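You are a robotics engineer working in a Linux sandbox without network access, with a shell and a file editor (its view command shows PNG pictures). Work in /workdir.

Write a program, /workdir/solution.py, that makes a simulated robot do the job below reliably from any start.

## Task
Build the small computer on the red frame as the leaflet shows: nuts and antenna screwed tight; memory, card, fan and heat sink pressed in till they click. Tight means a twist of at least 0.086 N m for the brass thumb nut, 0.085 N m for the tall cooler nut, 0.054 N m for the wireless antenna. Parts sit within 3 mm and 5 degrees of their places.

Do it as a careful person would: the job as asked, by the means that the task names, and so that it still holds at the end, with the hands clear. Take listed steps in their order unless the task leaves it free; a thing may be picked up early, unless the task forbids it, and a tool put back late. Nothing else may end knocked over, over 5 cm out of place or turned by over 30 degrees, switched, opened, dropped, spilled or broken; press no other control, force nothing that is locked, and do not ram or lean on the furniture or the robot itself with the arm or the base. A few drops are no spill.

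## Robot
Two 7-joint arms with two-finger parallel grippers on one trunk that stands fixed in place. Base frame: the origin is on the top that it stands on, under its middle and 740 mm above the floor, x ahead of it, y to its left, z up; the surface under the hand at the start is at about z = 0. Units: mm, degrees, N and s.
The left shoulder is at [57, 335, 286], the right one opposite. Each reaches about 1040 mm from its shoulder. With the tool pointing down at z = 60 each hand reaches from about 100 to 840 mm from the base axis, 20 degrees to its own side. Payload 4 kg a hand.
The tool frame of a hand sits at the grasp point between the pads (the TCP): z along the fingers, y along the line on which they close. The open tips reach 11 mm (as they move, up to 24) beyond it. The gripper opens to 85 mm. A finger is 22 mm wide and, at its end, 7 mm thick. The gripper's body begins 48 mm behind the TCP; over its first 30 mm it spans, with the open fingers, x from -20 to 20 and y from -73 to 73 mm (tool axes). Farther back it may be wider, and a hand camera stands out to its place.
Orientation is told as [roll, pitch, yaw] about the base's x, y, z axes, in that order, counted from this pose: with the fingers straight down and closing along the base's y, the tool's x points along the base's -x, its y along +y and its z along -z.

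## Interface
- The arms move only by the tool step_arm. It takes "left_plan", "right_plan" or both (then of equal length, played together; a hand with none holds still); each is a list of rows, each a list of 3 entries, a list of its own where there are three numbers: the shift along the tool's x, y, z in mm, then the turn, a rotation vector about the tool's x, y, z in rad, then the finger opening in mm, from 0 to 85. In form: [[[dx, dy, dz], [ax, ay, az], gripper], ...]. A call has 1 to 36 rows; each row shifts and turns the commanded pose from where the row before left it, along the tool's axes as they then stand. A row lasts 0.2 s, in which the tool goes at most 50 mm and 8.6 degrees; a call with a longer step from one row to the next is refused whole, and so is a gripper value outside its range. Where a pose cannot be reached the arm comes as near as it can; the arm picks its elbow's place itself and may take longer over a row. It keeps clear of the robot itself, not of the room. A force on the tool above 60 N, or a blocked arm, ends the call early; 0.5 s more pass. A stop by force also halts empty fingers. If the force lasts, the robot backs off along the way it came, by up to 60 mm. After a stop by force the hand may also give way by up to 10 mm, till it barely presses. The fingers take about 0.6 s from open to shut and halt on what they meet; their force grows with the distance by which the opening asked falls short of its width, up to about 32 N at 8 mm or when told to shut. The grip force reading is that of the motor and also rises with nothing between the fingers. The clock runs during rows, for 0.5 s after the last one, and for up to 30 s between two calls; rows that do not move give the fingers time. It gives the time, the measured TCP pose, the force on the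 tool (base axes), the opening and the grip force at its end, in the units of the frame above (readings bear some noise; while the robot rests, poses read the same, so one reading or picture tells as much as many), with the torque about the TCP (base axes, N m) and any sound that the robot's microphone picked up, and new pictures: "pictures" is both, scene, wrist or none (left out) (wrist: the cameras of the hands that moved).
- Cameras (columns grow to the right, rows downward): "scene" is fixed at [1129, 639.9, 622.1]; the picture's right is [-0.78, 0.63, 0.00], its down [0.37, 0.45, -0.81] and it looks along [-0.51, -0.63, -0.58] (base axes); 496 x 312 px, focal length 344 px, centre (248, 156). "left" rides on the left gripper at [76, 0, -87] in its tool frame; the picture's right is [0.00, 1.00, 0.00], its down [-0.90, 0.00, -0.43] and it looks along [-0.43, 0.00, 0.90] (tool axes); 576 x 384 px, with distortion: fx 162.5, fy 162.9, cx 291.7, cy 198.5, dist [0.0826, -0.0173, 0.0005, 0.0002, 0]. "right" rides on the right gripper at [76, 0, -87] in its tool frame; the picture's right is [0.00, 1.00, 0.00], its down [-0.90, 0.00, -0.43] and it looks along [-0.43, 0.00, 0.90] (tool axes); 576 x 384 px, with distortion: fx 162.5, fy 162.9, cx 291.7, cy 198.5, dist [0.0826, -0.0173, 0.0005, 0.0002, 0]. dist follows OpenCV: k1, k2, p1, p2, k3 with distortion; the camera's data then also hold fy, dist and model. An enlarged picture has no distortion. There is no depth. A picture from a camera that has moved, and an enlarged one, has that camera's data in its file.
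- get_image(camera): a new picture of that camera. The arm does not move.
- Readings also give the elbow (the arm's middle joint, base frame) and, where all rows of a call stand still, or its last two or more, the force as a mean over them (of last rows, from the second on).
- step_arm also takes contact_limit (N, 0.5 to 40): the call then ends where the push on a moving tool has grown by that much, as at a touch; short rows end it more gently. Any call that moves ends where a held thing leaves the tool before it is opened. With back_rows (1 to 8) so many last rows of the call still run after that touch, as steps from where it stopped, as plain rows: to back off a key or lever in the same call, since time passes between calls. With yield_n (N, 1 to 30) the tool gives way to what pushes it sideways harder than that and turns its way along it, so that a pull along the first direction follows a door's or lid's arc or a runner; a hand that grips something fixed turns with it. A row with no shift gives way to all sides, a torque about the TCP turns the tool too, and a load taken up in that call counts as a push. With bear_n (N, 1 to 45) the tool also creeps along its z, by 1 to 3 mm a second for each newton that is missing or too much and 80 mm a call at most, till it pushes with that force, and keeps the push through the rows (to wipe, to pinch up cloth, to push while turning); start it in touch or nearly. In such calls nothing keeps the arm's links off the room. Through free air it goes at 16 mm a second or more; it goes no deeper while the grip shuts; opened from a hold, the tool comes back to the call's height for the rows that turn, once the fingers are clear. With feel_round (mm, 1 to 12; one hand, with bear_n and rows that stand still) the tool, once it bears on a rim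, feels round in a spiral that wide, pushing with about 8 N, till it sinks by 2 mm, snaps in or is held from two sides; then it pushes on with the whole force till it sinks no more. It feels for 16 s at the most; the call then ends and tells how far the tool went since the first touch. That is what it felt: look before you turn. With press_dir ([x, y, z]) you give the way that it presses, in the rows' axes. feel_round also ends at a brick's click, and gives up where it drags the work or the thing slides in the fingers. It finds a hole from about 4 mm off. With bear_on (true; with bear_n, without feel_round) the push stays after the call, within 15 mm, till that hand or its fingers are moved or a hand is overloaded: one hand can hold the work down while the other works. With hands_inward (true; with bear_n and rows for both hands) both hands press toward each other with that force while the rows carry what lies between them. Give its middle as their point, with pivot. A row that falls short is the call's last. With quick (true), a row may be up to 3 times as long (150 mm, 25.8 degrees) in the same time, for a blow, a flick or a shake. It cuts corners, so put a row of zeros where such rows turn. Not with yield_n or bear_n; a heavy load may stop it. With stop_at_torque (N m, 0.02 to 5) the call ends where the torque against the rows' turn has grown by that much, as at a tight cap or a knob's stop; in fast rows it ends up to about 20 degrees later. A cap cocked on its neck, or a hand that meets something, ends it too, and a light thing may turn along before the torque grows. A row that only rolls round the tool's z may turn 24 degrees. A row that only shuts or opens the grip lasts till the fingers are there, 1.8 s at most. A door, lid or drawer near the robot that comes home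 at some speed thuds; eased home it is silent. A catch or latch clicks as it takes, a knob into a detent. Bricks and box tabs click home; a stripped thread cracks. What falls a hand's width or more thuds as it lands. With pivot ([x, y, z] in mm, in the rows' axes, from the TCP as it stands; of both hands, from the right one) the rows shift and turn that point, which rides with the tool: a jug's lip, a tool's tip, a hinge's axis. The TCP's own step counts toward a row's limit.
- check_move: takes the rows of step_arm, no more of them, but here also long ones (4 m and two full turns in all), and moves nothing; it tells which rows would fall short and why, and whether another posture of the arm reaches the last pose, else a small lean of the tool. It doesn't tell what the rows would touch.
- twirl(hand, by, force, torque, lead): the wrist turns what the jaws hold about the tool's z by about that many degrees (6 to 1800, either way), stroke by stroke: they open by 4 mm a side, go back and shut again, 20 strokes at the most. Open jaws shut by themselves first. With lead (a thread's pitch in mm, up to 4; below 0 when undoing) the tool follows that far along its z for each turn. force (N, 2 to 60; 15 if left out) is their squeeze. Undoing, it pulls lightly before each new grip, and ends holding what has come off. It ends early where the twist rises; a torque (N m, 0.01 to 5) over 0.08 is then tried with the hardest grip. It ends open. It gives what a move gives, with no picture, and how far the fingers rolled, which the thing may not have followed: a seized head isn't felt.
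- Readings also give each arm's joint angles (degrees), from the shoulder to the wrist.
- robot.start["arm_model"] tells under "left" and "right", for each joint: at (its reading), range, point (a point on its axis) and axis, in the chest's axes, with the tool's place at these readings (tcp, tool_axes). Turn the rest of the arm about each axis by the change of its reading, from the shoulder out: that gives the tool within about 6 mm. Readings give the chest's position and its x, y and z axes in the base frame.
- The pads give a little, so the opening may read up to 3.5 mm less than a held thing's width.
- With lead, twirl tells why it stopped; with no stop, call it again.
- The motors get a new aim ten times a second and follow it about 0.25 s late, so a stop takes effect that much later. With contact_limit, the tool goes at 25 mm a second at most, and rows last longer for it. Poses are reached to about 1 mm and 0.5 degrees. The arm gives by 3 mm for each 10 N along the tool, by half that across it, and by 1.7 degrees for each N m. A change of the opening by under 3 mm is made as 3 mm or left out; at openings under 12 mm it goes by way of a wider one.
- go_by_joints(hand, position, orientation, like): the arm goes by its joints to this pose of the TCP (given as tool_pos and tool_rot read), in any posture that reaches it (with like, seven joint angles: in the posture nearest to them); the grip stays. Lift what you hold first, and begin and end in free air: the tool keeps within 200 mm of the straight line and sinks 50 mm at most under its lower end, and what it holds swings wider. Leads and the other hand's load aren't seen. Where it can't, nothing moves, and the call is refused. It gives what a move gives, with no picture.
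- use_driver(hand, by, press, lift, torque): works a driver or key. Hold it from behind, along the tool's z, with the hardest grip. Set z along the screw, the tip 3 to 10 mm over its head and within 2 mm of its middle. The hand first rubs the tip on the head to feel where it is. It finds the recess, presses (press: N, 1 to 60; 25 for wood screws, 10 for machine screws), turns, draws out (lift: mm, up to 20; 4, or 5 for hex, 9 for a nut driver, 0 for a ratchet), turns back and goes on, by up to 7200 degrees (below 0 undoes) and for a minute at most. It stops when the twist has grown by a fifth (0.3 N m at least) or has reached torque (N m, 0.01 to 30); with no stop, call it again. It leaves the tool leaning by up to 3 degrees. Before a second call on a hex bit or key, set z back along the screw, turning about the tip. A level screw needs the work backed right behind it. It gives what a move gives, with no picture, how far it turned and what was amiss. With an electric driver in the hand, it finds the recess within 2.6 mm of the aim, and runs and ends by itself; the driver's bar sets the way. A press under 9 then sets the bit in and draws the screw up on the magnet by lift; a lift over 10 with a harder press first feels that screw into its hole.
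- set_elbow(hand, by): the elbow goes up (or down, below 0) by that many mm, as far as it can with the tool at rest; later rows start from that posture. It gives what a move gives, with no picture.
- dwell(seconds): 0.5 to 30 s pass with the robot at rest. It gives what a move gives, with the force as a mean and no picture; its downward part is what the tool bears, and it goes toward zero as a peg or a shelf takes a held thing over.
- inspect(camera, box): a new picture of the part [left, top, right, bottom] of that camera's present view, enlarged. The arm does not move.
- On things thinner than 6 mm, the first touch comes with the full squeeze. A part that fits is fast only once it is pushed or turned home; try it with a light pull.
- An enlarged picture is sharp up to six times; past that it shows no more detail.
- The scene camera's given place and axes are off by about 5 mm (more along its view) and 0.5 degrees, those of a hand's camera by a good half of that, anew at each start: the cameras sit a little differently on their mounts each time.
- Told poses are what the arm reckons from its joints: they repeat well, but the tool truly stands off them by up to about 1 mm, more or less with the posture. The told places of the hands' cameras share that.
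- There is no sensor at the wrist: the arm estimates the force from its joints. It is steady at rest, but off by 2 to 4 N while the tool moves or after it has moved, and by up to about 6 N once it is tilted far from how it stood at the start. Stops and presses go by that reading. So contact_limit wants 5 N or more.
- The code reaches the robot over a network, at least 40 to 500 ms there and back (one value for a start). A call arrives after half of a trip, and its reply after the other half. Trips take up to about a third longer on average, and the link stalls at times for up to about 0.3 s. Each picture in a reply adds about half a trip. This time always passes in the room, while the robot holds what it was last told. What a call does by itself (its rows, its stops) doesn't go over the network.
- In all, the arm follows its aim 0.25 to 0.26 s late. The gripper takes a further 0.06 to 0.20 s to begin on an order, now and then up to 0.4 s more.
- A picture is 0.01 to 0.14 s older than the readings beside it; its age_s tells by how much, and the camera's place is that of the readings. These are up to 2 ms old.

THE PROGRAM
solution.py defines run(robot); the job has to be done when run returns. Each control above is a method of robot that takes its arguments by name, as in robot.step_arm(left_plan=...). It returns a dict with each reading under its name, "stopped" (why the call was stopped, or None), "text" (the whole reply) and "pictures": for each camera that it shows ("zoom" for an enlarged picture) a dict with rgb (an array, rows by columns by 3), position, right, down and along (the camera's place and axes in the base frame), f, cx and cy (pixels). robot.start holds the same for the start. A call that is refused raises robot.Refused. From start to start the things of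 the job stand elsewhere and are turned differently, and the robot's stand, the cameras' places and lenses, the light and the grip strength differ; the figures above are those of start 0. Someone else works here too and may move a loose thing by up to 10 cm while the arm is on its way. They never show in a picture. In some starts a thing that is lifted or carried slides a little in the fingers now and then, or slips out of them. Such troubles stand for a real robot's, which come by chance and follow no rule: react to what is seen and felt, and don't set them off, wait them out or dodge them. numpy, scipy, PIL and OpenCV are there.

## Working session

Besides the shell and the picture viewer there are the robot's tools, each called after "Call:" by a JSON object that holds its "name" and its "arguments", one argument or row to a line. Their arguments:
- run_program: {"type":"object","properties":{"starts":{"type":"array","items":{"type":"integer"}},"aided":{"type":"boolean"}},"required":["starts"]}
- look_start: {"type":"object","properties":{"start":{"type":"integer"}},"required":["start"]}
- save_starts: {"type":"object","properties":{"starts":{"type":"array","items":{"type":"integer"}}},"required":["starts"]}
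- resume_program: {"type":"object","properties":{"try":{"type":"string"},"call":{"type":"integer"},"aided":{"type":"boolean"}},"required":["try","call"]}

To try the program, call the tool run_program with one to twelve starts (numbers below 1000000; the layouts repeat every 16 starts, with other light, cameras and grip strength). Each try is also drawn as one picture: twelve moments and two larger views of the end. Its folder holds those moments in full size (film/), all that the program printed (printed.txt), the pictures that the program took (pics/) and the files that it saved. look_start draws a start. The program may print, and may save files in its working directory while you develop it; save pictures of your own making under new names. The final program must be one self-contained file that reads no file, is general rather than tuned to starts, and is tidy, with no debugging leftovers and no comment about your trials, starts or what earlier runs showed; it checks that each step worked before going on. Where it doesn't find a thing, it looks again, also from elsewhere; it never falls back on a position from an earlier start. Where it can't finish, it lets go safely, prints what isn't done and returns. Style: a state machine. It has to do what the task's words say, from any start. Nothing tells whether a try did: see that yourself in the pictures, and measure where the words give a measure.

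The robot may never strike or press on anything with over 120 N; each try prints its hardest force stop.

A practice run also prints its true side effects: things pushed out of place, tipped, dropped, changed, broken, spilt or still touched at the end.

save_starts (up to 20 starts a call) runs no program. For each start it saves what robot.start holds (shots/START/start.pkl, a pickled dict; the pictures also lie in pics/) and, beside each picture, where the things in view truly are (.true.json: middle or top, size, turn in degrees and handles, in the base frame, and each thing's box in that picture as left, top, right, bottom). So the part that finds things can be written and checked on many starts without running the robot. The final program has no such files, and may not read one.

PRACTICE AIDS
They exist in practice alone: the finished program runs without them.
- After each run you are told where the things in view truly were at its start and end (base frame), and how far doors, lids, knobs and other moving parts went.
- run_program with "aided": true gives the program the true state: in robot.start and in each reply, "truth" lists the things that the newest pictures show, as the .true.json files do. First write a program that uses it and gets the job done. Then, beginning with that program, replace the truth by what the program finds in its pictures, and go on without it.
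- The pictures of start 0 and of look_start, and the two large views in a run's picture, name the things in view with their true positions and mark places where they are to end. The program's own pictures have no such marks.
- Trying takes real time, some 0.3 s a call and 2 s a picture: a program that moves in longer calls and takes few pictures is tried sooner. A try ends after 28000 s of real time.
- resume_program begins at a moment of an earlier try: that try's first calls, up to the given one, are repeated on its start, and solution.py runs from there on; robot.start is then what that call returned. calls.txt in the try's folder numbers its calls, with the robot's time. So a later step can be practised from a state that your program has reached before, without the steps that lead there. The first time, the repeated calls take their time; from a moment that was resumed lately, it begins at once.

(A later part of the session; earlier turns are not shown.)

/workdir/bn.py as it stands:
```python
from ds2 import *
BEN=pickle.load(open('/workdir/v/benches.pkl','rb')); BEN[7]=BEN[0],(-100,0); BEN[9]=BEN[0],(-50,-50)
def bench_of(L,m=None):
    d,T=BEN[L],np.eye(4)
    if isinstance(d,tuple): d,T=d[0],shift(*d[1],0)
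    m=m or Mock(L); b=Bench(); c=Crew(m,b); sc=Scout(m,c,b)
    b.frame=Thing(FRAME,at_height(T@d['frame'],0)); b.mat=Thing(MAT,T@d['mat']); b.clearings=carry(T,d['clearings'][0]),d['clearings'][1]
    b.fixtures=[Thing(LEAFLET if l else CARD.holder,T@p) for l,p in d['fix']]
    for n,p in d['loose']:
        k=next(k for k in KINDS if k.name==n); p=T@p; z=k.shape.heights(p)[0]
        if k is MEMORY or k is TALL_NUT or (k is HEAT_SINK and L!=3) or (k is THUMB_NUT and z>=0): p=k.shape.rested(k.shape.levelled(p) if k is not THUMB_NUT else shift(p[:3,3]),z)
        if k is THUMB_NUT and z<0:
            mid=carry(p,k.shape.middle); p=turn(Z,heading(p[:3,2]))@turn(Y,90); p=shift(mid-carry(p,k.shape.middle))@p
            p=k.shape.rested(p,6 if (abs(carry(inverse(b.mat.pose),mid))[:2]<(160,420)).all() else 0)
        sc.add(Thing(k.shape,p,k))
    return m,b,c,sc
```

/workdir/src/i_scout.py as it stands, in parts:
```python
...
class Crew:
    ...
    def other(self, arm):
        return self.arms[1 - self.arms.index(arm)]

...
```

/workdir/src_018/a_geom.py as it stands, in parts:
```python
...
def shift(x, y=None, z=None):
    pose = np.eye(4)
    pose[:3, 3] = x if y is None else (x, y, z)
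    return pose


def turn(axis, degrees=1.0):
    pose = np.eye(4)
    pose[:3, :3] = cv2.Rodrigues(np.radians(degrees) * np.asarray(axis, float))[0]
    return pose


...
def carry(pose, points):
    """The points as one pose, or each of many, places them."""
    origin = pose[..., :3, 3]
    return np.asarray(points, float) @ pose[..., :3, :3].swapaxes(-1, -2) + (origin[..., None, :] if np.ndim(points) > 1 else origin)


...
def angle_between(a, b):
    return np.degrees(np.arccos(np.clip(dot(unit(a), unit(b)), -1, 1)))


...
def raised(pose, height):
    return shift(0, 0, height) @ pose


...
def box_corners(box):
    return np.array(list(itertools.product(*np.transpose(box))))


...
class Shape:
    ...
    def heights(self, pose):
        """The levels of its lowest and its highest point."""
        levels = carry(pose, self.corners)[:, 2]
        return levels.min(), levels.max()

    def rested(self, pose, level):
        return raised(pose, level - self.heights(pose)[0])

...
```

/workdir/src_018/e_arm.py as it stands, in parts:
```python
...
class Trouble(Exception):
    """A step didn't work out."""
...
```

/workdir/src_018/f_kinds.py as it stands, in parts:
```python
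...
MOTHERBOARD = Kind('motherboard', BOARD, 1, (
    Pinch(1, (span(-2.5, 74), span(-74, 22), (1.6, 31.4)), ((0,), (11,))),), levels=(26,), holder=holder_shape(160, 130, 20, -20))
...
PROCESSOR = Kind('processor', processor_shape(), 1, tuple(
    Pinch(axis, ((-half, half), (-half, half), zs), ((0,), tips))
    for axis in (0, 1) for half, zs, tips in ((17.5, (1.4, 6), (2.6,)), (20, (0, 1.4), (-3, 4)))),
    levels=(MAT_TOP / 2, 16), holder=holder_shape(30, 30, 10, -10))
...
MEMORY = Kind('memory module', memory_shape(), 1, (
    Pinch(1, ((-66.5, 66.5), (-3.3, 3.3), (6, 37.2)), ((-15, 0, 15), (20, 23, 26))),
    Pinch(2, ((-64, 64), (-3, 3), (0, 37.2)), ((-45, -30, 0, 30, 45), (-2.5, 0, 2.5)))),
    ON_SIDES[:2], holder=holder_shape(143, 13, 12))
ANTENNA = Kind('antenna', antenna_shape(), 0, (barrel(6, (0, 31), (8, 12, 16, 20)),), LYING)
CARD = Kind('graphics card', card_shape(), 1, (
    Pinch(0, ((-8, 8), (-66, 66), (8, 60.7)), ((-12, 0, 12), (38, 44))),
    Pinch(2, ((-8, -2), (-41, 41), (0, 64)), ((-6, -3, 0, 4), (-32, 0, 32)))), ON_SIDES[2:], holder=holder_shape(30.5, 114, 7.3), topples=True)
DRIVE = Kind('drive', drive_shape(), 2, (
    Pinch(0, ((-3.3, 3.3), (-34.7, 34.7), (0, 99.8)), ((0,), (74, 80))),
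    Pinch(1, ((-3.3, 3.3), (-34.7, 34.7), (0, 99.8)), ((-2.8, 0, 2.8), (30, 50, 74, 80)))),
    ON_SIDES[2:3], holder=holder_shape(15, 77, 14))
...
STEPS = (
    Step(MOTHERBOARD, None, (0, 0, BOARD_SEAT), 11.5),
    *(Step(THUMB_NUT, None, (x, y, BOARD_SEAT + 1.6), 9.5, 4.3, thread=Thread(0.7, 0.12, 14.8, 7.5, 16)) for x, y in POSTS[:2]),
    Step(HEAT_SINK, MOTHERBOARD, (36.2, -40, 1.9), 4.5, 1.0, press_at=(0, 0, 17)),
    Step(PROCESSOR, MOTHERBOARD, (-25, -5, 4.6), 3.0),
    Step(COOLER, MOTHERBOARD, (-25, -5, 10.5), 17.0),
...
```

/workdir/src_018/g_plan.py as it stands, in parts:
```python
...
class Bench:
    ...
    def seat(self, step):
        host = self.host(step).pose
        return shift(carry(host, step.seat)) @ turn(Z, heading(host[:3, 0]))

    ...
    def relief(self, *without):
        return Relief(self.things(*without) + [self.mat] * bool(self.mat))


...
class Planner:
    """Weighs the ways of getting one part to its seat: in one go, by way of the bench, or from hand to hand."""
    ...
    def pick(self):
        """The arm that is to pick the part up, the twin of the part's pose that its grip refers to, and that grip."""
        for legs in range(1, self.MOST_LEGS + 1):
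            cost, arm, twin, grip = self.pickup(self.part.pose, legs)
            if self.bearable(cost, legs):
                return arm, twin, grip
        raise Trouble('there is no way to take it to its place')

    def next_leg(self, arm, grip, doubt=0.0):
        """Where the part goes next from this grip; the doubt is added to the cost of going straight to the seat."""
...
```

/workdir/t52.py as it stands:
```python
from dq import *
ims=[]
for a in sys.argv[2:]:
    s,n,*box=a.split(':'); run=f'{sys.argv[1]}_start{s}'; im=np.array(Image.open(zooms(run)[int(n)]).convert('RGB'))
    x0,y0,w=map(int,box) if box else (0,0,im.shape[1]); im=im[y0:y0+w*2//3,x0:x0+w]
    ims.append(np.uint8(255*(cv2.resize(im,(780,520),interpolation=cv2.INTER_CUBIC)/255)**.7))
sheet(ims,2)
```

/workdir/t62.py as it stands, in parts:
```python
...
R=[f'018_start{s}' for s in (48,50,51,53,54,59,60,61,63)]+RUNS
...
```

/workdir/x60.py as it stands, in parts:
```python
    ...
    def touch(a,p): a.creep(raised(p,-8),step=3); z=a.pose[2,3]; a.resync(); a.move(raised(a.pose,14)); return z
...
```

View /workdir/v/a.png

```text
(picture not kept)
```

```bash
cd /workdir && grep -n "def confirm" -A18 src/i_scout.py | head -22
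python3 lg.py 018_start50 60 135 n | grep -v "== recover\|== carry" | cut -c1-190 | head -50
```

```text
251:    def confirm(self, thing, view, freedom=(1, 1, 0.05, 0.02, 0.02, 1), most=4, axes=np.eye(4)):
252-        """Corrects a thing's pose by so much at most, for the hand that took the picture; tells whether it is still there.
253-
254-        The freedom tells how readily it shifts along the axes and turns about them.
255-        """
256-        if self.hidden(thing, view.eye) > 0.6:
257-            return True
258-        shape, tracer = thing.shape, self.tracer(thing, [view])
259-        sigma = shape.step * freedom
260-        trials = axes @ round_about(shape, inverse(axes) @ thing.pose[None], 30 * most, 8 * sigma)
261-        trials = tracer.pulled(trials, 2 * sigma, (3, 2, 1.4, 1, 0.6), axes)
262-        moved = np.linalg.norm(carry(trials, shape.landmarks) - carry(thing.pose, shape.landmarks), axis=2).max(1)
263-        worths = tracer.worth(trials) - 0.04 * np.minimum(moved, 5)
264-        if worths.max() < self.STILL_THERE or moved[worths.argmax()] > most:
265-            return False
266-        thing.pose = fit(shape, trials[worths.argmax()], [view], sigma, self.bench.hiding(thing), (0.8, 0.6, 0.5), axes)[0]
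267-        return True
268-
269-    # -- what is in a hand, and where it goes
 CAND motherboard [('0.78' [675.0 -345.0 44.0] 'err [-0.3 -0.2] fo') ('0.41' [675.0 -252.0 51.0] 'err [0.2 92.8] fo') ('0.40' [617.0 -32
 CAND power supply [('0.86' [700.0 250.0 25.0] 'err [0.4 0.3] foot') ('0.51' [474.0 -116.0 25.0] 'err [-226 -366.4') ('0.47' [474.0 154
 CAND graphics card [('0.79' [469.0 -209.0 14.0] 'err [0.1 0 ] foot') ('0.52' [409.0 -213.0 11.0] 'err [-59.9 -3.8] ') ('0.51' [534.0 -
 CAND drive [('0.81' [490.0 150.0 56.0] 'err [0.3 0 ] foot') ('0.77' [490.0 255.0 55.0] 'err [0.1 0.4] foot') ('0.42' [488.0 221.0 54.0
 CAND memory module [('0.72' [686.0 175.0 24.0] 'err [0.8 0.4] foot') ('0.71' [685.0 130.0 28.0] 'err [-0.2 -0 ] fo') ('0.54' [736.0 130
 CAND cooler [('0.82' [515.0 -430.0 18.0] 'err [-0.4 0.2] fo') ('0.48' [450.0 -181.0 17.0] 'err [-64.9 249.5] ') ('0.47' [774.0 -374.0 
 CAND fan [('0.82' [449.0 -343.0 11.0] 'err [-0.4 -0.2] fo') ('0.54' [649.0 148.0 12.0] 'err [200.4 490.5] ') ('0.46' [686.0 147.0 15.0]
 CAND processor [('0.76' [731.0 320.0 19.0] 'err [0.6 0.1] foot') ('0.50' [735.0 326.0 6.0] 'err [4.9 6.3] foot') ('0.39' [475.0 -169.0 
 CAND heat sink [('0.81' [508.0 -118.0 11.0] 'err [-0.6 0.4] fo') ('0.44' [651.0 138.0 12.0] 'err [141.5 255.9] ') ('0.41' [709.0 142.0,
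 CAND brass thumb nut [('0.78' [516.0 290.0 13.0] 'err [-0.1 0.7] fo') ('0.49' [442.0 258.0 8.0] 'err [-0.1 -0.4] fo') ('0.48' [446.0 -1
 CAND tall cooler nut [('0.83' [482.0 56.0 23.0] 'err [-3.4 1.3] fo') ('0.79' [485.0 -5.0 24.0] 'err [0.5 0.2] foot') ('0.63' [379.0 -18
 CAND antenna [('0.80' [545.0 325.0 32.0] 'err [-0.1 0.4] fo') ('0.66' [707.0 301.0 35.0] 'err [161.7 -23.8] ') ('0.65' [630.0 144.0 28
 MATCH brass thumb nut True pic 40 0.39 [441.5 258.1 5.3] err [-0.5 0.1] foot +1.1 yaw +0.0 tilt 90/90
== choose motherboard t124
== locate motherboard t124
 MATCH motherboard True pic 42 1.09 [674.9 -344.9 43.8] err [-0.1 0.1] foot -0.5 yaw -0.1 tilt 0/0
== pick motherboard t135
 CONFIRM True pic 44 moved [-0.1 0 0.2 0 -0 0 ] err [-0.2 0.2] foot -0.3 yaw -0.1 tilt 0/0
#75 t148 r 9 cl7} [675.7 -419.7 62.0] [0.0 0.2 179.9] F [0.3 0.4 -0.6] w 30.4 J7 1.4
#76 t149 r 3 [675.5 -419.5 61.9] [0.1 0.2 179.9] F [-2.6 -0.4 1.5] w 22.1 J7 1.3
 FOLLOW pic 45 first err [-0.2 0.2] foot -0.3 yaw -0.1 tilt 0/0
#78 t151 r 4 cl22} [675.6 -419.2 80.1] [0.0 0.0 179.9] F [-2.2 1.3 -2.1] w 22.1 J7 1.6
== line_up motherboard t151
#79 t153 r 8 [661.3 -284.9 120.8] [13.1 3.4 -178.2] F [1.0 -1.2 -2.2] w 25.3 J7 -21.8 stops so far: 1 | STOP 8: the arm was blocked
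== set_back motherboard t153 the right arm did not arrive (STOP 8: the arm was blocked; the commanded pose is now the measured one)
#80 t156 r 18 [633.0 -174.0 180.9] [5.1 -4.0 -122.3] F [-0.6 1.0 0.4] w 0.0 J7 25.4 stops so far: 1 | STOP 9: the held thing left the tool
== set_back motherboard t156 it slipped out of the fingers
#81 t157 r 3 [633.3 -174.0 180.4] [5.1 -4.0 -122.4] F [0.1 -0.8 -1.9] w 14.1 J7 25.4 stops so far: 1
 ALIGN False pic 46 sup 0.27 by [0 0 0] frame [635.3 -114.7 0 0.1]
 ALIGN True pic 46 sup 0.90 by [-0.2 0.3 -0.1] frame [634 -71 -0.1 0 ]
== locate motherboard t160
 MATCH motherboard False pic 47 -0.50 [570.2 -136.4 45.9] err [-89.8 115.6] foot +8.0 yaw +55.7 tilt 7/9
#88 t175 r 3 [561.6 -140.5 261.4] [0.1 0.2 -158.9] F [-0.8 0.0 -0.9] w 85.1 J7 -7.8 stops so far: 1
 CAND motherboard [('0.78' [660.0 -252.0 39.0] 'err [-0.2 -0.2] fo') ('0.51' [576.0 -169.0 116.0] 'err [-83.6 82.7] ') ('0.50' [664.0 -1
 MATCH motherboard True pic 51 0.99 [660.2 -252 37.6] err [0.2 0 ] foot -0.1 yaw -0.6 tilt 9/9
== pick motherboard t187
 CONFIRM True pic 53 moved [0.1 0 0 -0 0 -0 ] err [0.4 0.1] foot -0.1 yaw -0.7 tilt 9/9
#98 t194 r 10 cl7} [662.6 -323.4 66.9] [9.2 -0.4 -178.7] F [-0.9 0.8 -0.2] w 30.1 J7 -14.3 stops so far: 1
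#99 t196 r 3 [663.7 -322.6 68.4] [9.0 0.1 -178.7] F [0.0 -0.6 0.2] w 22.1 J7 -14.4 stops so far: 1
 FOLLOW pic 54 first err [-0.6 0.1] foot -0.1 yaw +0.3 tilt 9/9
#101 t198 r 4 cl22} [663.0 -322.3 85.2] [9.3 0.0 -178.7] F [-0.4 -0.4 -1.6] w 22.1 J7 -13.9 stops so far: 1
== line_up motherboard t198
 FOLLOW pic 55 slid 0.1 0.0 err [-0.3 0 ] foot -0.7 yaw +0.3 tilt 0/0
 ALIGN True pic 55 sup 0.81 by [0.4 -0.9 -0 ] frame [634.4 -71.9 -0.1 0 ]
 FOLLOW pic 56 slid 0.1 0.0 err [-0.4 0.1] foot +0.3 yaw -0.2 tilt 0/0
 ALIGN True pic 56 sup 0.80 by [-0.1 0.5 -0.1] frame [634.2 -71.4 -0.2 0.1]
== seat motherboard t202
#107 t207 r 11 cl7} [636.0 -145.7 61.7] [0.0 0.2 179.9] F [-2.8 0.3 -2.3] w 22.1 J7 -25.5 stops so far: 1 | STOP 11: touch
#108 t208 r 3 cl9} [636.0 -145.6 61.4] [0.0 0.2 180.0] F [-2.4 0.2 3.8] w 22.1 J7 -25.4 stops so far: 1
== let_go motherboard t208
```

```bash
cd /workdir && sed -n 77,82p runs/018_start50/calls.txt | cut -c1-900; ls runs/018_start50/film; OMP_NUM_THREADS=1 python3 t52.py 018 50:45 50:46 50:47 50:49
```

```text
77 149.4 s inspect
78 151.1 s step_arm
79 153.4 s step_arm
80 155.7 s step_arm
81 157.3 s step_arm
82 159.8 s step_arm
00_0s.png
01_43s.png
02_81s.png
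03_153s.png
04_225s.png
05_328s.png
06_533s.png
07_762s.png
08_1018s.png
09_1199s.png
10_1412s.png
11_1621s.png
```

View /workdir/v/a.png

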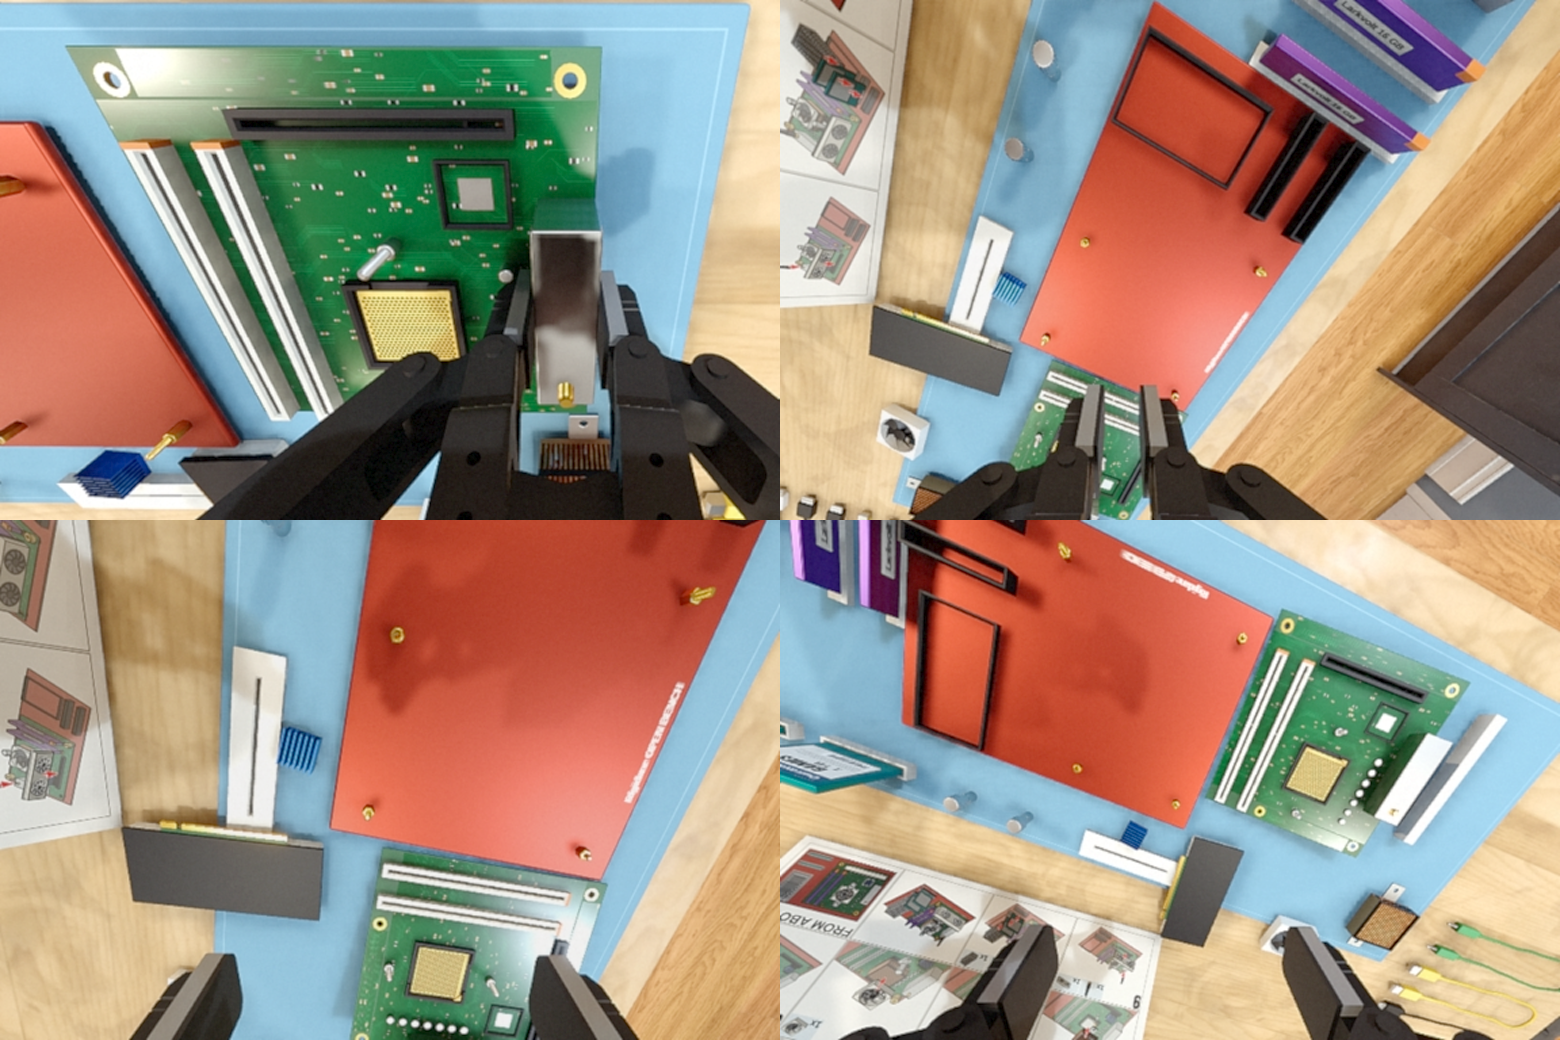

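```bash
cd /workdir && for s in 50 51 53 54 59 60 61 63; do echo "-- $s"; awk '/^== /{st=$2" "$3" "$4} /FOLLOW/&&/slid/{if($5>1.0||$6>2.5) print st" |"$0} /left the tool/{print st" |"$0}' runs/018_start$s/log.txt | sed 's/ \+/ /g' | cut -c1-150; done
```

```text
-- 50
recover motherboard t153 |#80 t156 step_ r 18 [633.0, -174.0, 180.9] [5.1, -4.0, -122.3] F [-0.6, 1.0, 0.4] w 0.0 J7 25.4 stops so far: 1 | stopped in
line_up memory module | FOLLOW pic 142 slid 1.1 0.3 err [-0.6 -0.2] foot -0.4 yaw -0.1 tilt 1/1
-- 51
line_up processor t669 | FOLLOW pic 95 slid 1.1 1.9 err [-0.5 0.4] foot -0.2 yaw -0.5 tilt 2/0
pass_on graphics card | FOLLOW pic 158 slid 1.0 5.5 err [-1.1 2. ] foot +6.0 yaw -30.8 tilt 53/53
-- 53
seat processor t646 |#240 t648 step_ l 2 [660.5, -68.4, 62.0] [-0.2, 4.5, 89.7] F [0.9, 0.4, 0.4] w 0.0 J7 62.5 stopped in row 2 (left hand): the held
seat processor t721 |#285 t723 step_ r 2 [659.9, -69.9, 61.5] [-0.1, 0.5, -90.1] F [-1.0, -0.9, -0.2] w 0.0 J7 56.1 stopped in row 2 (right hand): the
-- 54
line_up brass thumb | FOLLOW pic 56 slid 1.2 3.1 err [ 0. -1.] foot -0.0 yaw +0.0 tilt 3/1
line_up brass thumb | FOLLOW pic 67 slid 2.0 11.3 err [-0.1 -2.2] foot -0.2 yaw +0.0 tilt 11/0
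line_up cooler t709 | FOLLOW pic 91 slid 4.5 0.1 err [-0.6 -0.7] foot +0.1 yaw -0.0 tilt 0/0
line_up tall cooler |#264 t761 step_ r 15 [526.8, -33.8, 129.5] [-0.2, -0.3, -179.1] F [1.2, -1.0, 0.1] w 0.0 J7 -45.2 stopped in row 6 (right hand): 
-- 59
line_up brass thumb | FOLLOW pic 56 slid 3.0 1.1 err [ 0.9 -1.1] foot +0.3 yaw +0.0 tilt 1/0
line_up processor t662 |#231 t666 step_ r 12 [660.7, -68.5, 88.4] [-0.3, 0.1, -90.2] F [-1.1, 2.0, -1.0] w 0.0 J7 56.6 stopped in row 12 (right hand):
line_up processor t684 |#245 t685 step_ r 4 [660.5, -70.1, 88.5] [-0.1, 0.1, -89.7] F [-0.6, 1.2, 0.6] w 0.0 J7 57.3 stopped in row 4 (right hand): th
-- 60
-- 61
line_up motherboard t146 | FOLLOW pic 48 slid 3.1 0.3 err [1. 0.4] foot +0.5 yaw +0.1 tilt 0/0
line_up brass thumb | FOLLOW pic 65 slid 1.1 0.1 err [0.2 0.2] foot +1.8 yaw +0.0 tilt 1/1
line_up brass thumb | FOLLOW pic 74 slid 4.2 0.3 err [0.7 1.9] foot +0.6 yaw +0.0 tilt 1/6
line_up brass thumb | FOLLOW pic 75 slid 0.8 3.3 err [1. 0.6] foot +0.5 yaw +0.0 tilt 3/7
recover brass thumb |#167 t320 step_ r 24 [625.6, -96.5, 163.5] [-0.7, 0.9, 177.5] F [-0.4, -1.7, 0.6] w 0.0 J7 -27.0 heard: thud | stopped in row 9 (
line_up brass thumb | FOLLOW pic 81 slid 3.3 9.8 err [-0.4 0.5] foot +1.0 yaw +0.0 tilt 10/9
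line_up brass thumb | FOLLOW pic 82 slid 6.9 23.2 err [-2.5 1.1] foot -1.2 yaw +0.0 tilt 23/7
line_up brass thumb | FOLLOW pic 83 slid 3.7 2.4 err [0.7 0.9] foot +4.1 yaw +0.0 tilt 2/8
put_down heat sink | FOLLOW pic 110 slid 2.6 1.1 err [0.1 0.7] foot -0.1 yaw +0.3 tilt 1/0
line_up tall cooler |#390 t825 step_ l 18 [584.5, 21.1, 149.5] [0.8, 7.8, 83.6] F [0.5, 0.2, -0.8] w 0.0 J7 64.4 heard: thud | stopped in row 7 (left 
line_up power supply | FOLLOW pic 218 slid 6.6 0.1 err [0.7 0.2] foot -1.3 yaw -0.3 tilt 0/0
-- 63
line_up brass thumb | FOLLOW pic 52 slid 1.4 0.8 err [0.2 0.4] foot +2.6 yaw +0.0 tilt 1/0
line_up antenna t1281 | FOLLOW pic 133 slid 1.4 2.0 err [ 0.3 -0. ] foot +0.5 yaw +0.0 tilt 2/0
```

```bash
cd /workdir && for s in 54 61; do python3 lg.py 018_start$s 0 9999 n | grep -B9 -A16 "== set_back tall.*slipped" | grep -v "== recover\|== carry" | cut -c1-150; echo; done; python3 lg.py 018_start51 0 9999 n | grep -B5 -A3 "== set_back heat" | cut -c1-150
```

```text
== pick tall cooler nut t745
 CONFIRM True pic 98 moved [-0.3 0.5 -0.1 0 0 -11.8] err [-0.1 -0.1] foot -0.0 yaw +0.0 tilt 0/0
#260 t755 r 8 cl7} [484.8 -4.3 53.3] [-0.3 0.0 -158.0] F [0.1 0.6 0.7] w 21.8 J7 -36.2
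#261 t757 r 3 [485.1 -4.5 53.7] [-0.3 0.1 -158.0] F [0.2 0.3 0.9] w 14.1 J7 -36.2
 FOLLOW pic 99 first err [-0.1 -0.1] foot -0.0 yaw +0.0 tilt 0/1
#263 t759 r 4 cl22} [484.8 -4.6 71.4] [-0.3 0.1 -158.0] F [0.5 0.5 -0.9] w 14.1 J7 -35.5
== line_up tall cooler nut t759
#264 t761 r 15 [526.8 -33.8 129.5] [-0.2 -0.3 -179.1] F [1.2 -1.0 0.1] w 0.0 J7 -45.2 STOP 6: the held thing left the tool
== set_back tall cooler nut t761 it slipped out of the fingers
#265 t762 r 3 [526.8 -33.9 129.8] [-0.2 -0.4 -179.1] F [0.7 -0.6 -0.4] w 14.1 J7 -45.2
 ALIGN True pic 100 sup 0.93 by [-0.2 0.1 -0.1] frame [635.3 -115.7 -0 0.2] err [-0.2 -0.6] foot -0.0 yaw +0.1 tilt 0/0
== locate tall cooler nut t767
 MATCH tall cooler nut True pic 101 0.55 [501.9 -16 24.4] err [-0.1 0 ] foot +0.2 yaw +0.0 tilt 0/0
== pick tall cooler nut t774
 CONFIRM True pic 103 moved [-0 -0.2 0 -0.1 0.2 1 ] err [-0 -0.2] foot +0.1 yaw +0.0 tilt 0/0
#274 t784 r 7 cl7} [501.6 -15.6 53.5] [0.3 -0.1 134.3] F [-0.2 0.0 -2.0] w 21.8 J7 -86.6
#275 t786 r 3 [501.7 -15.5 53.9] [0.3 -0.1 134.3] F [-0.3 -0.1 -1.5] w 13.7 J7 -86.6
 FOLLOW pic 104 first err [-0 -0.2] foot +0.1 yaw +0.0 tilt 0/0
#277 t788 r 4 cl22} [501.8 -15.2 72.2] [0.3 -0.1 134.3] F [1.0 0.2 0.1] w 13.7 J7 -86.4
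== line_up tall cooler nut t788
 FOLLOW pic 105 slid 0.1 0.3 err [-0.3 -0.8] foot -0.7 yaw +0.0 tilt 0/0
 ALIGN True pic 105 sup 0.88 by [0.1 -0.2 -0.2] frame [635.5 -115.9 -0.2 0.1] err [-0.1 -0.7] foot -0.2 yaw +0.1 tilt 0/0
 FOLLOW pic 106 slid 0.0 0.0 err [-0.3 -0.1] foot +0.0 yaw +0.0 tilt 0/0

== pick tall cooler nut t812
 CONFIRM True pic 142 moved [0.6 -0.4 -0.1 0 -0.1 -11.9] err [0.5 -0.4] foot -0.1 yaw +0.0 tilt 0/0
#386 t820 l 7 cl7} [538.9 49.8 55.6] [0.0 9.9 57.5] F [-0.2 0.4 0.0] w 22.1 J7 88.7
#387 t822 l 3 [539.0 49.9 55.8] [0.0 9.9 57.5] F [-0.1 0.3 0.5] w 14.1 J7 88.7
 FOLLOW pic 143 first err [0.5 -0.4] foot -0.1 yaw +0.0 tilt 0/1
#389 t823 l 4 cl22} [538.9 49.7 74.5] [0.0 9.9 57.6] F [-2.6 0.7 -2.5] w 14.1 J7 88.7
== line_up tall cooler nut t823
#390 t825 l 18 [584.5 21.1 149.5] [0.8 7.8 83.6] F [0.5 0.2 -0.8] w 0.0 J7 64.4 heard: thud | STOP 7: the held thing left the tool
== set_back tall cooler nut t825 it slipped out of the fingers
#391 t826 l 3 [584.5 21.4 149.8] [0.7 7.8 83.5] F [0.6 0.0 -0.8] w 14.1 J7 64.5
 ALIGN True pic 144 sup 0.92 by [0.1 -0.5 -0.4] frame [689.3 -48.9 0.2 -0.5] err [0.7 -0.3] foot +0.2 yaw -0.3 tilt 0/0
== locate tall cooler nut t828
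 MATCH tall cooler nut True pic 145 0.61 [567.5 30.5 24.4] err [0.5 0.5] foot +0.2 yaw +0.0 tilt 0/0
== pick tall cooler nut t834
 CONFIRM True pic 147 moved [-0.1 -0.1 -0 -0 -0 -3.2] err [0.4 0.3] foot +0.2 yaw +0.0 tilt 0/0
#400 t843 l 6 cl7} [562.3 26.6 56.0] [-0.1 10.0 -139.2] F [-2.5 -0.6 0.1] w 22.1 J7 -66.9
#401 t844 l 3 [562.4 26.6 55.8] [-0.1 10.0 -139.2] F [-2.5 -0.6 0.1] w 13.7 J7 -66.9
 FOLLOW pic 148 first err [0.4 0.3] foot +0.2 yaw +0.0 tilt 0/1
#403 t846 l 4 cl22} [562.8 26.4 74.0] [-0.1 10.1 -139.2] F [-2.2 -0.1 -1.3] w 13.7 J7 -67.0
== line_up tall cooler nut t846
 FOLLOW pic 149 slid 0.4 0.7 err [0.3 -0.4] foot +0.6 yaw +0.0 tilt 1/1
 ALIGN True pic 149 sup 0.81 by [-0.2 -0.1 -0.1] frame [689.1 -49 0.1 -0.4] err [0.5 -0.4] foot +0.1 yaw -0.1 tilt 0/0
 FOLLOW pic 150 slid 0.4 0.3 err [0.6 0.2] foot +0.1 yaw +0.0 tilt 0/1

== choose heat sink t536
== locate heat sink t536
 MATCH heat sink True pic 70 1.51 [498.8 -314.9 11.9] err [-0.2 0.1] foot -0.6 yaw -0.1 tilt 26/26
== pick heat sink t547
 CONFIRM False pic 72 moved [0 0 0 0 0 0] err [55.8 6.1] foot -0.6 yaw -3.1 tilt 26/0
== set_back heat sink t553 it is not where it was
== recover heat sink t553
== locate heat sink t553
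 MATCH heat sink False pic 73 -0.34 [498.8 -314.9 11.9] err [55.8 6.1] foot -0.6 yaw -3.1 tilt 26/0
```

```bash
cd /workdir && cat t15.py; cat t16.py; sed -n 1,200p mock.py | cut -c1-220
```

```text
from bn import *
for L in [int(a) for a in sys.argv[1:]]:
    m,b,c,sc=bench_of(L); line=[]; t0=time.process_time()
    for step in STEPS:
        part=next(t for t in b.loose if t.kind is step.kind); txt=step.kind.name.split()[-1][:4]+':'; t1=time.process_time()
        try:
            for _ in range(3):
                P=Planner(b,c,part,step); arm,part.pose,g=P.pick(); lean=lambda p:angle_between((p@g.poses[0])[:3,2],-Z)
                txt+='%s%.0f/w%.0f'%(arm.name[0].upper(),lean(part.pose),g.widths[0]); leg=P.next_leg(arm,g)
                if leg.end=='pass': arm,g=c.other(arm),leg.grip; txt+='>pass'; leg=P.next_leg(arm,g)
                txt+='>%s%.0f'%(leg.end[0],lean(leg.pose))
                if leg.end=='seat': break
                part.pose=leg.pose; txt+='@%.0f,%.0f '%tuple(part.middle[:2])
        except Trouble as e: txt+=' FAIL '+str(e)
        dt=time.process_time()-t1; line.append(txt+(' (%.0fs)'%dt if dt>3 else ''))
        b.loose.remove(part); part.pose=b.seat(step); b.mounted.append(part)
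    print(L,'%.0fs %dMB'%(time.process_time()-t0,rss()),' '.join(line),flush=True)
from bn import *
class M2(Mock):
    def step_arm(s,**k):
        B=s.B; a=B.arm; n=a.name; stop=None; rows=k.get(n+'_plan'); heard=''
        r=Mock.step_arm(s,**k)
        for h in B.crew.arms:
            if s.w[h.name]==0 and B.part is not None and s.state in('pick','pass_on','line_up','seat','put_down','carry','unload') :
                s.w[h.name]=h.load.grip.widths[0] if h.load else s.width
        if a.load and s.state in('seat','put_down') and rows:
            z=(s.pose[n]@a.load.pose)[2,3]; fl=B.bench.seat(B.step)[2,3]+B.step.rest if s.state=='seat' else B.leg.pose[2,3]
            if z<fl: s.pose[n]=raised(s.pose[n],fl-z); stop='contact' if 'contact_limit' in k else None
        if s.state in('seat','press') and rows and 'bear_n' in k and (s.state=='press' or s.k%2): heard='heard: snap'
        # hands apart?
        L,R=s.pose['left'],s.pose['right']
        if within((inverse(L)@R)[None],skin(hand_solids(float(s.w['right'])),14),hand_solids(float(s.w['left'])),3)[0]: print('  HANDS TOUCH',s.state)
        r=s.reply(); r['stopped']=stop; r['text']=heard; return r
    def twirl(s,hand,**k):
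        s.t+=12; r=s.reply(); r['text']='stopped: the twist at the wrist rose to the torque asked for'; return r
    def inspect(s,camera,box): s.pics+=1; return Mock.inspect(s,camera,box)
for L in [int(a) for a in sys.argv[1:]]:
    m=M2(L); m.k=L; m.pics=0; m.state=''; B=m.B=Builder(m); _,b,_,_=bench_of(L); t0=time.process_time(); sc=B.scout
    def survey(): B.bench.__dict__.update(b.__dict__)
    sc.survey=survey; sc.find_frame=lambda:None
    def stub(name,result):
        real=getattr(sc,name)
        def f(*a,**k):
            keep=[(t,t.pose) for t in B.bench.things()]; ld=[(h.load,h.load.pose) for h in B.crew.arms if h.load]
            if L==0: real(*a,**k)
            for t,p in keep: t.pose=p
            for l,p in ld: l.pose=p
            return result
        setattr(sc,name,f)
    for n,r in(('match',True),('confirm',True),('follow',(0,0)),('align',True)): stub(n,r)
    def spy(name):
        real=getattr(Builder,name)
        def f(*a):
            m.state=name
            if name=='take': m.state='pick'; m.width=a[1].widths[0]
            return real(B,*a)
        f.__name__=name; setattr(B,name,f)
    for n in 'locate pick take carry put_down pass_on line_up seat verify press screw mount recover unload'.split(): spy(n)
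    B.run(); print(L,'t %.0f calls %d pics %d cpu %.0f rss %d'%(m.t,m.calls/2,m.pics,time.process_time()-t0,rss()),flush=True)
"""A kinematic stand-in for the robot, to catch errors before a real try."""
from ds import *
class Mock:
    class Refused(Exception): pass
    def __init__(s,k):
        s.start=pickle.load(open(f'/workdir/shots/{k%16}/start.pkl','rb')); s.arms={n:Arm(s,n) for n in('left','right')}
        s.pose={n:a.pose for n,a in s.arms.items()}; s.w=dict(left=85,right=85); s.t=0; s.j={n:a.roll for n,a in s.arms.items()}; s.calls=0
    def reply(s):
        r=dict(time=s.t,text='',stopped=None,pictures={}); s.calls+=1
        for n,T in s.pose.items():
            r[n+'_tool_pos']=T[:3,3].tolist(); r[n+'_tool_rot']=Rotation.from_matrix(T[:3,:3]@DOWNWARD[:3,:3]).as_euler('xyz',degrees=True).tolist()
            r[n+'_grip_width']=s.w[n]; r[n+'_force']=[0,0,0]; r[n+'_joint angles']=[0]*6+[s.j[n]*s.arms[n].side]
        return r
    def step_arm(s,**k):
        for n in s.pose:
            rows=k.get(n+'_plan')
            if rows is None: continue
            assert 1<=len(rows)<=36
            for d,a,g in rows:
                assert np.linalg.norm(d)<=50 and 0<=g<=85 and (np.degrees(np.linalg.norm(a))<=8.6 or (abs(a[0])+abs(a[1])==0 and np.degrees(abs(a[2]))<=24)),(d,a,g)
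                s.pose[n]=s.pose[n]@shift(d)@turn(np.degrees(a)); s.w[n]=g; s.t+=.2
                st,tw,be,ro=s.arms[n].posture(s.pose[n]); s.j[n]+=wrapped(ro-s.j[n])
                if st>735 or st<250 or abs(s.j[n])>170 or be<12 or be>120: print('  LIMIT',n,s.pose[n][:3,3].round(),np.round([st,tw,be,s.j[n]]))
        s.t+=.8; return s.reply()
    def go_by_joints(s,hand,position,orientation,like):
        T=shift(position); T[:3,:3]=Rotation.from_euler('xyz',orientation,degrees=True).as_matrix()@DOWNWARD[:3,:3]; s.pose[hand]=T; s.j[hand]=s.arms[hand].posture(T)[3]; return s.reply()
    def inspect(s,camera,box):
        assert 0<=box[0]<box[2]<=576 and 0<=box[1]<box[3]<=384,box
        c=s.pose[camera]@Arm.MOUNT; r=s.reply()
        r['pictures']['zoom']=dict(rgb=np.zeros((384,576,3),np.uint8),f=300,cx=288,cy=192,position=c[:3,3],down=c[:3,1],along=c[:3,2]); return r
```

```bash
cd /workdir && cat bn.py | cut -c1-200; cat > t65.py <<'E'
from bn import *
import collections
def route(b,c,part,step):
    txt=''
    for _ in range(4):
        P=Planner(b,c,part,step); arm,part.pose,g=P.pick(); lean=lambda p:angle_between((p@g.poses[0])[:3,2],-Z)
        txt+='%s%.0f/w%.0f'%(arm.name[0].upper(),lean(part.pose),g.widths[0]); leg=P.next_leg(arm,g)
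        for _ in range(2):
            if leg.end=='pass': arm,g=c.other(arm),leg.grip; txt+='>pass'; leg=P.next_leg(arm,g)
        txt+='>%s%.0f '%(leg.end[0],lean(leg.pose))
        if leg.end=='seat': return txt
        part.pose=leg.pose
    raise Trouble('loop '+txt)
def dropped(b,part,step,stance,rng):
    sh=part.shape; R=b.relief(part); start=part.middle; seat=b.seat(step)[:3,3]
    for _ in range(300):
        p=start+(seat-start)*(rng.uniform(0,.3) if rng.random()<.6 else rng.uniform(.3,1.05))+rng.normal(0,25,3)
        T=turn(Z,rng.uniform(0,360))@stance; T=sh.rested(shift(p-carry(T,sh.middle))@T,0)
        pts=carry(T,sh.points); h=R.heights(pts); lift=(h-pts[:,2]).max(); T=raised(T,lift); touch=pts[(pts[:,2]+lift-h)<1.0]
        if len(touch)>3 and lift<45 and np.linalg.norm(touch[:,:2].mean(0)-carry(T,sh.middle)[:2])<.35*sh.radius: return T
if __name__=='__main__':
  rng=np.random.default_rng(int(sys.argv[1])); tally=collections.defaultdict(list)
  for L in [int(a) for a in sys.argv[2:]]:
    m,b,c,sc=bench_of(L)
    for step in STEPS:
        part=next(t for t in b.loose if t.kind is step.kind); home=part.pose; k=step.kind
        for i,stance in enumerate(k.stances):
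            if k is MOTHERBOARD and i>0: continue
            if k in (MEMORY,DRIVE,CARD,PROCESSOR) and np.ptp(carry(stance,box_corners(k.shape.bounds))[:,2])>20: continue
            if k in (ANTENNA,) and i<2: continue
            part.pose=home; T=dropped(b,part,step,stance,rng)
            if T is None: continue
            part.pose=T; t0=time.process_time()
            try: route(b,c,part,step); ok=1
            except Trouble as e: ok=0; print(L,k.name,i,carry(T,k.shape.middle).round(),'foot %.0f'%k.shape.heights(T)[0],'moved'*(part.pose is not T),e,flush=True)
            tally[k.name,i].append((ok,time.process_time()-t0))
        b.loose.remove(part); part.pose=b.seat(step); b.mounted.append(part)
  print('; '.join(f'{n.split()[-1]}{i} {sum(o for o,_ in v)}/{len(v)} {max(t for _,t in v):.0f}s' for (n,i),v in tally.items()))
E
(OMP_NUM_THREADS=1 timeout 400 python3 t65.py 1 0 2 4 > v/mc1.txt 2>&1 & OMP_NUM_THREADS=1 timeout 400 python3 t65.py 2 1 10 12 > v/mc2.txt 2>&1; wait); cat v/mc1.txt v/mc2.txt | cut -c1-900
```

```text
from ds2 import *
BEN=pickle.load(open('/workdir/v/benches.pkl','rb')); BEN[7]=BEN[0],(-100,0); BEN[9]=BEN[0],(-50,-50)
def bench_of(L,m=None):
    d,T=BEN[L],np.eye(4)
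    if isinstance(d,tuple): d,T=d[0],shift(*d[1],0)
    m=m or Mock(L); b=Bench(); c=Crew(m,b); sc=Scout(m,c,b)
    b.frame=Thing(FRAME,at_height(T@d['frame'],0)); b.mat=Thing(MAT,T@d['mat']); b.clearings=carry(T,d['clearings'][0]),d['clearings'][1]
    b.fixtures=[Thing(LEAFLET if l else CARD.holder,T@p) for l,p in d['fix']]
    for n,p in d['loose']:
        k=next(k for k in KINDS if k.name==n); p=T@p; z=k.shape.heights(p)[0]
        if k is MEMORY or k is TALL_NUT or (k is HEAT_SINK and L!=3) or (k is THUMB_NUT and z>=0): p=k.shape.rested(k.shape.levelled(p) if k is not THUMB_NUT else shift(p[:3,3]),z)
        if k is THUMB_NUT and z<0:
            mid=carry(p,k.shape.middle); p=turn(Z,heading(p[:3,2]))@turn(Y,90); p=shift(mid-carry(p,k.shape.middle))@p
            p=k.shape.rested(p,6 if (abs(carry(inverse(b.mat.pose),mid))[:2]<(160,420)).all() else 0)
        sc.add(Thing(k.shape,p,k))
    return m,b,c,sc
0 brass thumb nut 1 [453. 198.   8.] foot 0  there is no way to take it to its place
0 brass thumb nut 1 [669. 369.  14.] foot 6  there is no way to take it to its place
0 heat sink 1 [ 569. -220.   14.] foot 6  there is no way to take it to its place
0 heat sink 2 [ 621. -173.   17.] foot 6  there is no way to take it to its place
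0 heat sink 3 [ 608. -182.   17.] foot 6  there is no way to take it to its place
0 tall cooler nut 1 [548. 109.  24.] foot 6  there is no way to take it to its place
0 tall cooler nut 1 [503.  38.  24.] foot 6  there is no way to take it to its place
2 brass thumb nut 1 [540. -70.  22.] foot 14  there is no way to take it to its place
2 brass thumb nut 1 [641.  39.  29.] foot 21  there is no way to take it to its place
2 brass thumb nut 2 [530. 146.  13.] foot 6  there is no way to take it to its place
2 heat sink 1 [ 522. -163.   14.] foot 6  there is no way to take it to its place
2 tall cooler nut 1 [502.  70.  24.] foot 6  there is no way to take it to its place
2 tall cooler nut 1 [528. -47.  33.] foot 14  there is no way to take it to its place
4 brass thumb nut 1 [ 522. -135.   34.] foot 26  there is no way to take it to its place
4 brass thumb nut 1 [670.  78.  42.] foot 34  there is no way to take it to its place
4 brass thumb nut 2 [660. 142.  13.] foot 6  there is no way to take it to its place
4 heat sink 1 [ 575. -180.   15.] foot 6  there is no way to take it to its place
4 heat sink 2 [ 615. -113.   40.] foot 29  there is no way to take it to its place
4 tall cooler nut 1 [568. -29.  51.] foot 32  there is no way to take it to its place
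4 tall cooler nut 1 [443.   1.  24.] foot 6  there is no way to take it to its place
4 graphics card 4 [ 325. -130.    8.] foot 0  there is no way to take it to its place
motherboard0 3/3 0s; nut0 6/6 4s; nut1 0/6 4s; nut2 4/6 9s; sink0 3/3 1s; sink1 0/3 0s; sink2 1/3 1s; sink3 2/3 1s; processor0 3/3 0s; processor1 3/3 0s; cooler0 3/3 1s; cooler1 3/3 2s; cooler2 3/3 1s; cooler3 3/3 2s; nut0 6/6 4s; nut1 0/6 4s; nut2 6/6 7s; fan0 3/3 0s; fan1 3/3 1s; fan2 3/3 1s; module2 6/6 1s; module3 6/6 1s; antenna2 3/3 4s; card4 2/3 1s; card5 3/3 1s; drive3 6/6 1s; supply0 3/3 0s; supply1 3/3 2s; supply2 3/3 2s; supply3 3/3 2s
1 brass thumb nut 1 [519. 306.  14.] foot 6  there is no way to take it to its place
1 brass thumb nut 2 [455. 322.  13.] foot 6  there is no way to take it to its place
1 brass thumb nut 1 [552. 252.  14.] foot 6  there is no way to take it to its place
1 heat sink 1 [407.  12.   8.] foot 0  there is no way to take it to its place
1 heat sink 2 [436. -15.  11.] foot 0  there is no way to take it to its place
1 heat sink 3 [427. -17.  11.] foot 0  there is no way to take it to its place
1 tall cooler nut 1 [546.  93.  32.] foot 14  there is no way to take it to its place
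1 tall cooler nut 1 [501.  82.  24.] foot 6  there is no way to take it to its place
10 brass thumb nut 1 [418.  72.  15.] foot 7  there is no way to take it to its place
10 brass thumb nut 1 [680. -29.  22.] foot 14  there is no way to take it to its place
10 brass thumb nut 2 [692. -33.  14.] foot 7  there is no way to take it to its place
10 heat sink 1 [ 421. -295.   30.] foot 21  there is no way to take it to its place
10 heat sink 3 [ 533. -264.   18.] foot 7  there is no way to take it to its place
10 tall cooler nut 1 [451.  28.  25.] foot 7  there is no way to take it to its place
10 tall cooler nut 1 [414. -28.  25.] foot 7  there is no way to take it to its place
12 brass thumb nut 1 [407. 322.  14.] foot 6  there is no way to take it to its place
12 brass thumb nut 2 [427. 322.  13.] foot 6  there is no way to take it to its place
12 brass thumb nut 1 [481. 442.  14.] foot 6  there is no way to take it to its place
12 heat sink 1 [ 438. -131.   14.] foot 6  there is no way to take it to its place
12 tall cooler nut 1 [378. 140.  24.] foot 6  there is no way to take it to its place
12 tall cooler nut 1 [409. 100.  24.] foot 6  there is no way to take it to its place
12 memory module 2 [557. 191.  18.] foot 14  there is no way to take it to its place
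12 memory module 3 [557. 195.   9.] foot 6  there is no way to take it to its place
motherboard0 3/3 0s; nut0 6/6 5s; nut1 0/6 5s; nut2 3/6 8s; sink0 3/3 1s; sink1 0/3 0s; sink2 2/3 1s; sink3 1/3 1s; processor0 3/3 0s; processor1 3/3 0s; cooler0 3/3 1s; cooler1 3/3 3s; cooler2 3/3 1s; cooler3 3/3 2s; nut0 6/6 3s; nut1 0/6 4s; nut2 6/6 9s; fan0 3/3 0s; fan1 3/3 2s; fan2 3/3 2s; module2 5/6 1s; module3 5/6 1s; antenna2 3/3 9s; card4 3/3 1s; card5 3/3 1s; drive3 6/6 1s; supply0 3/3 0s; supply1 3/3 2s; supply2 3/3 2s; supply3 3/3 2s
```

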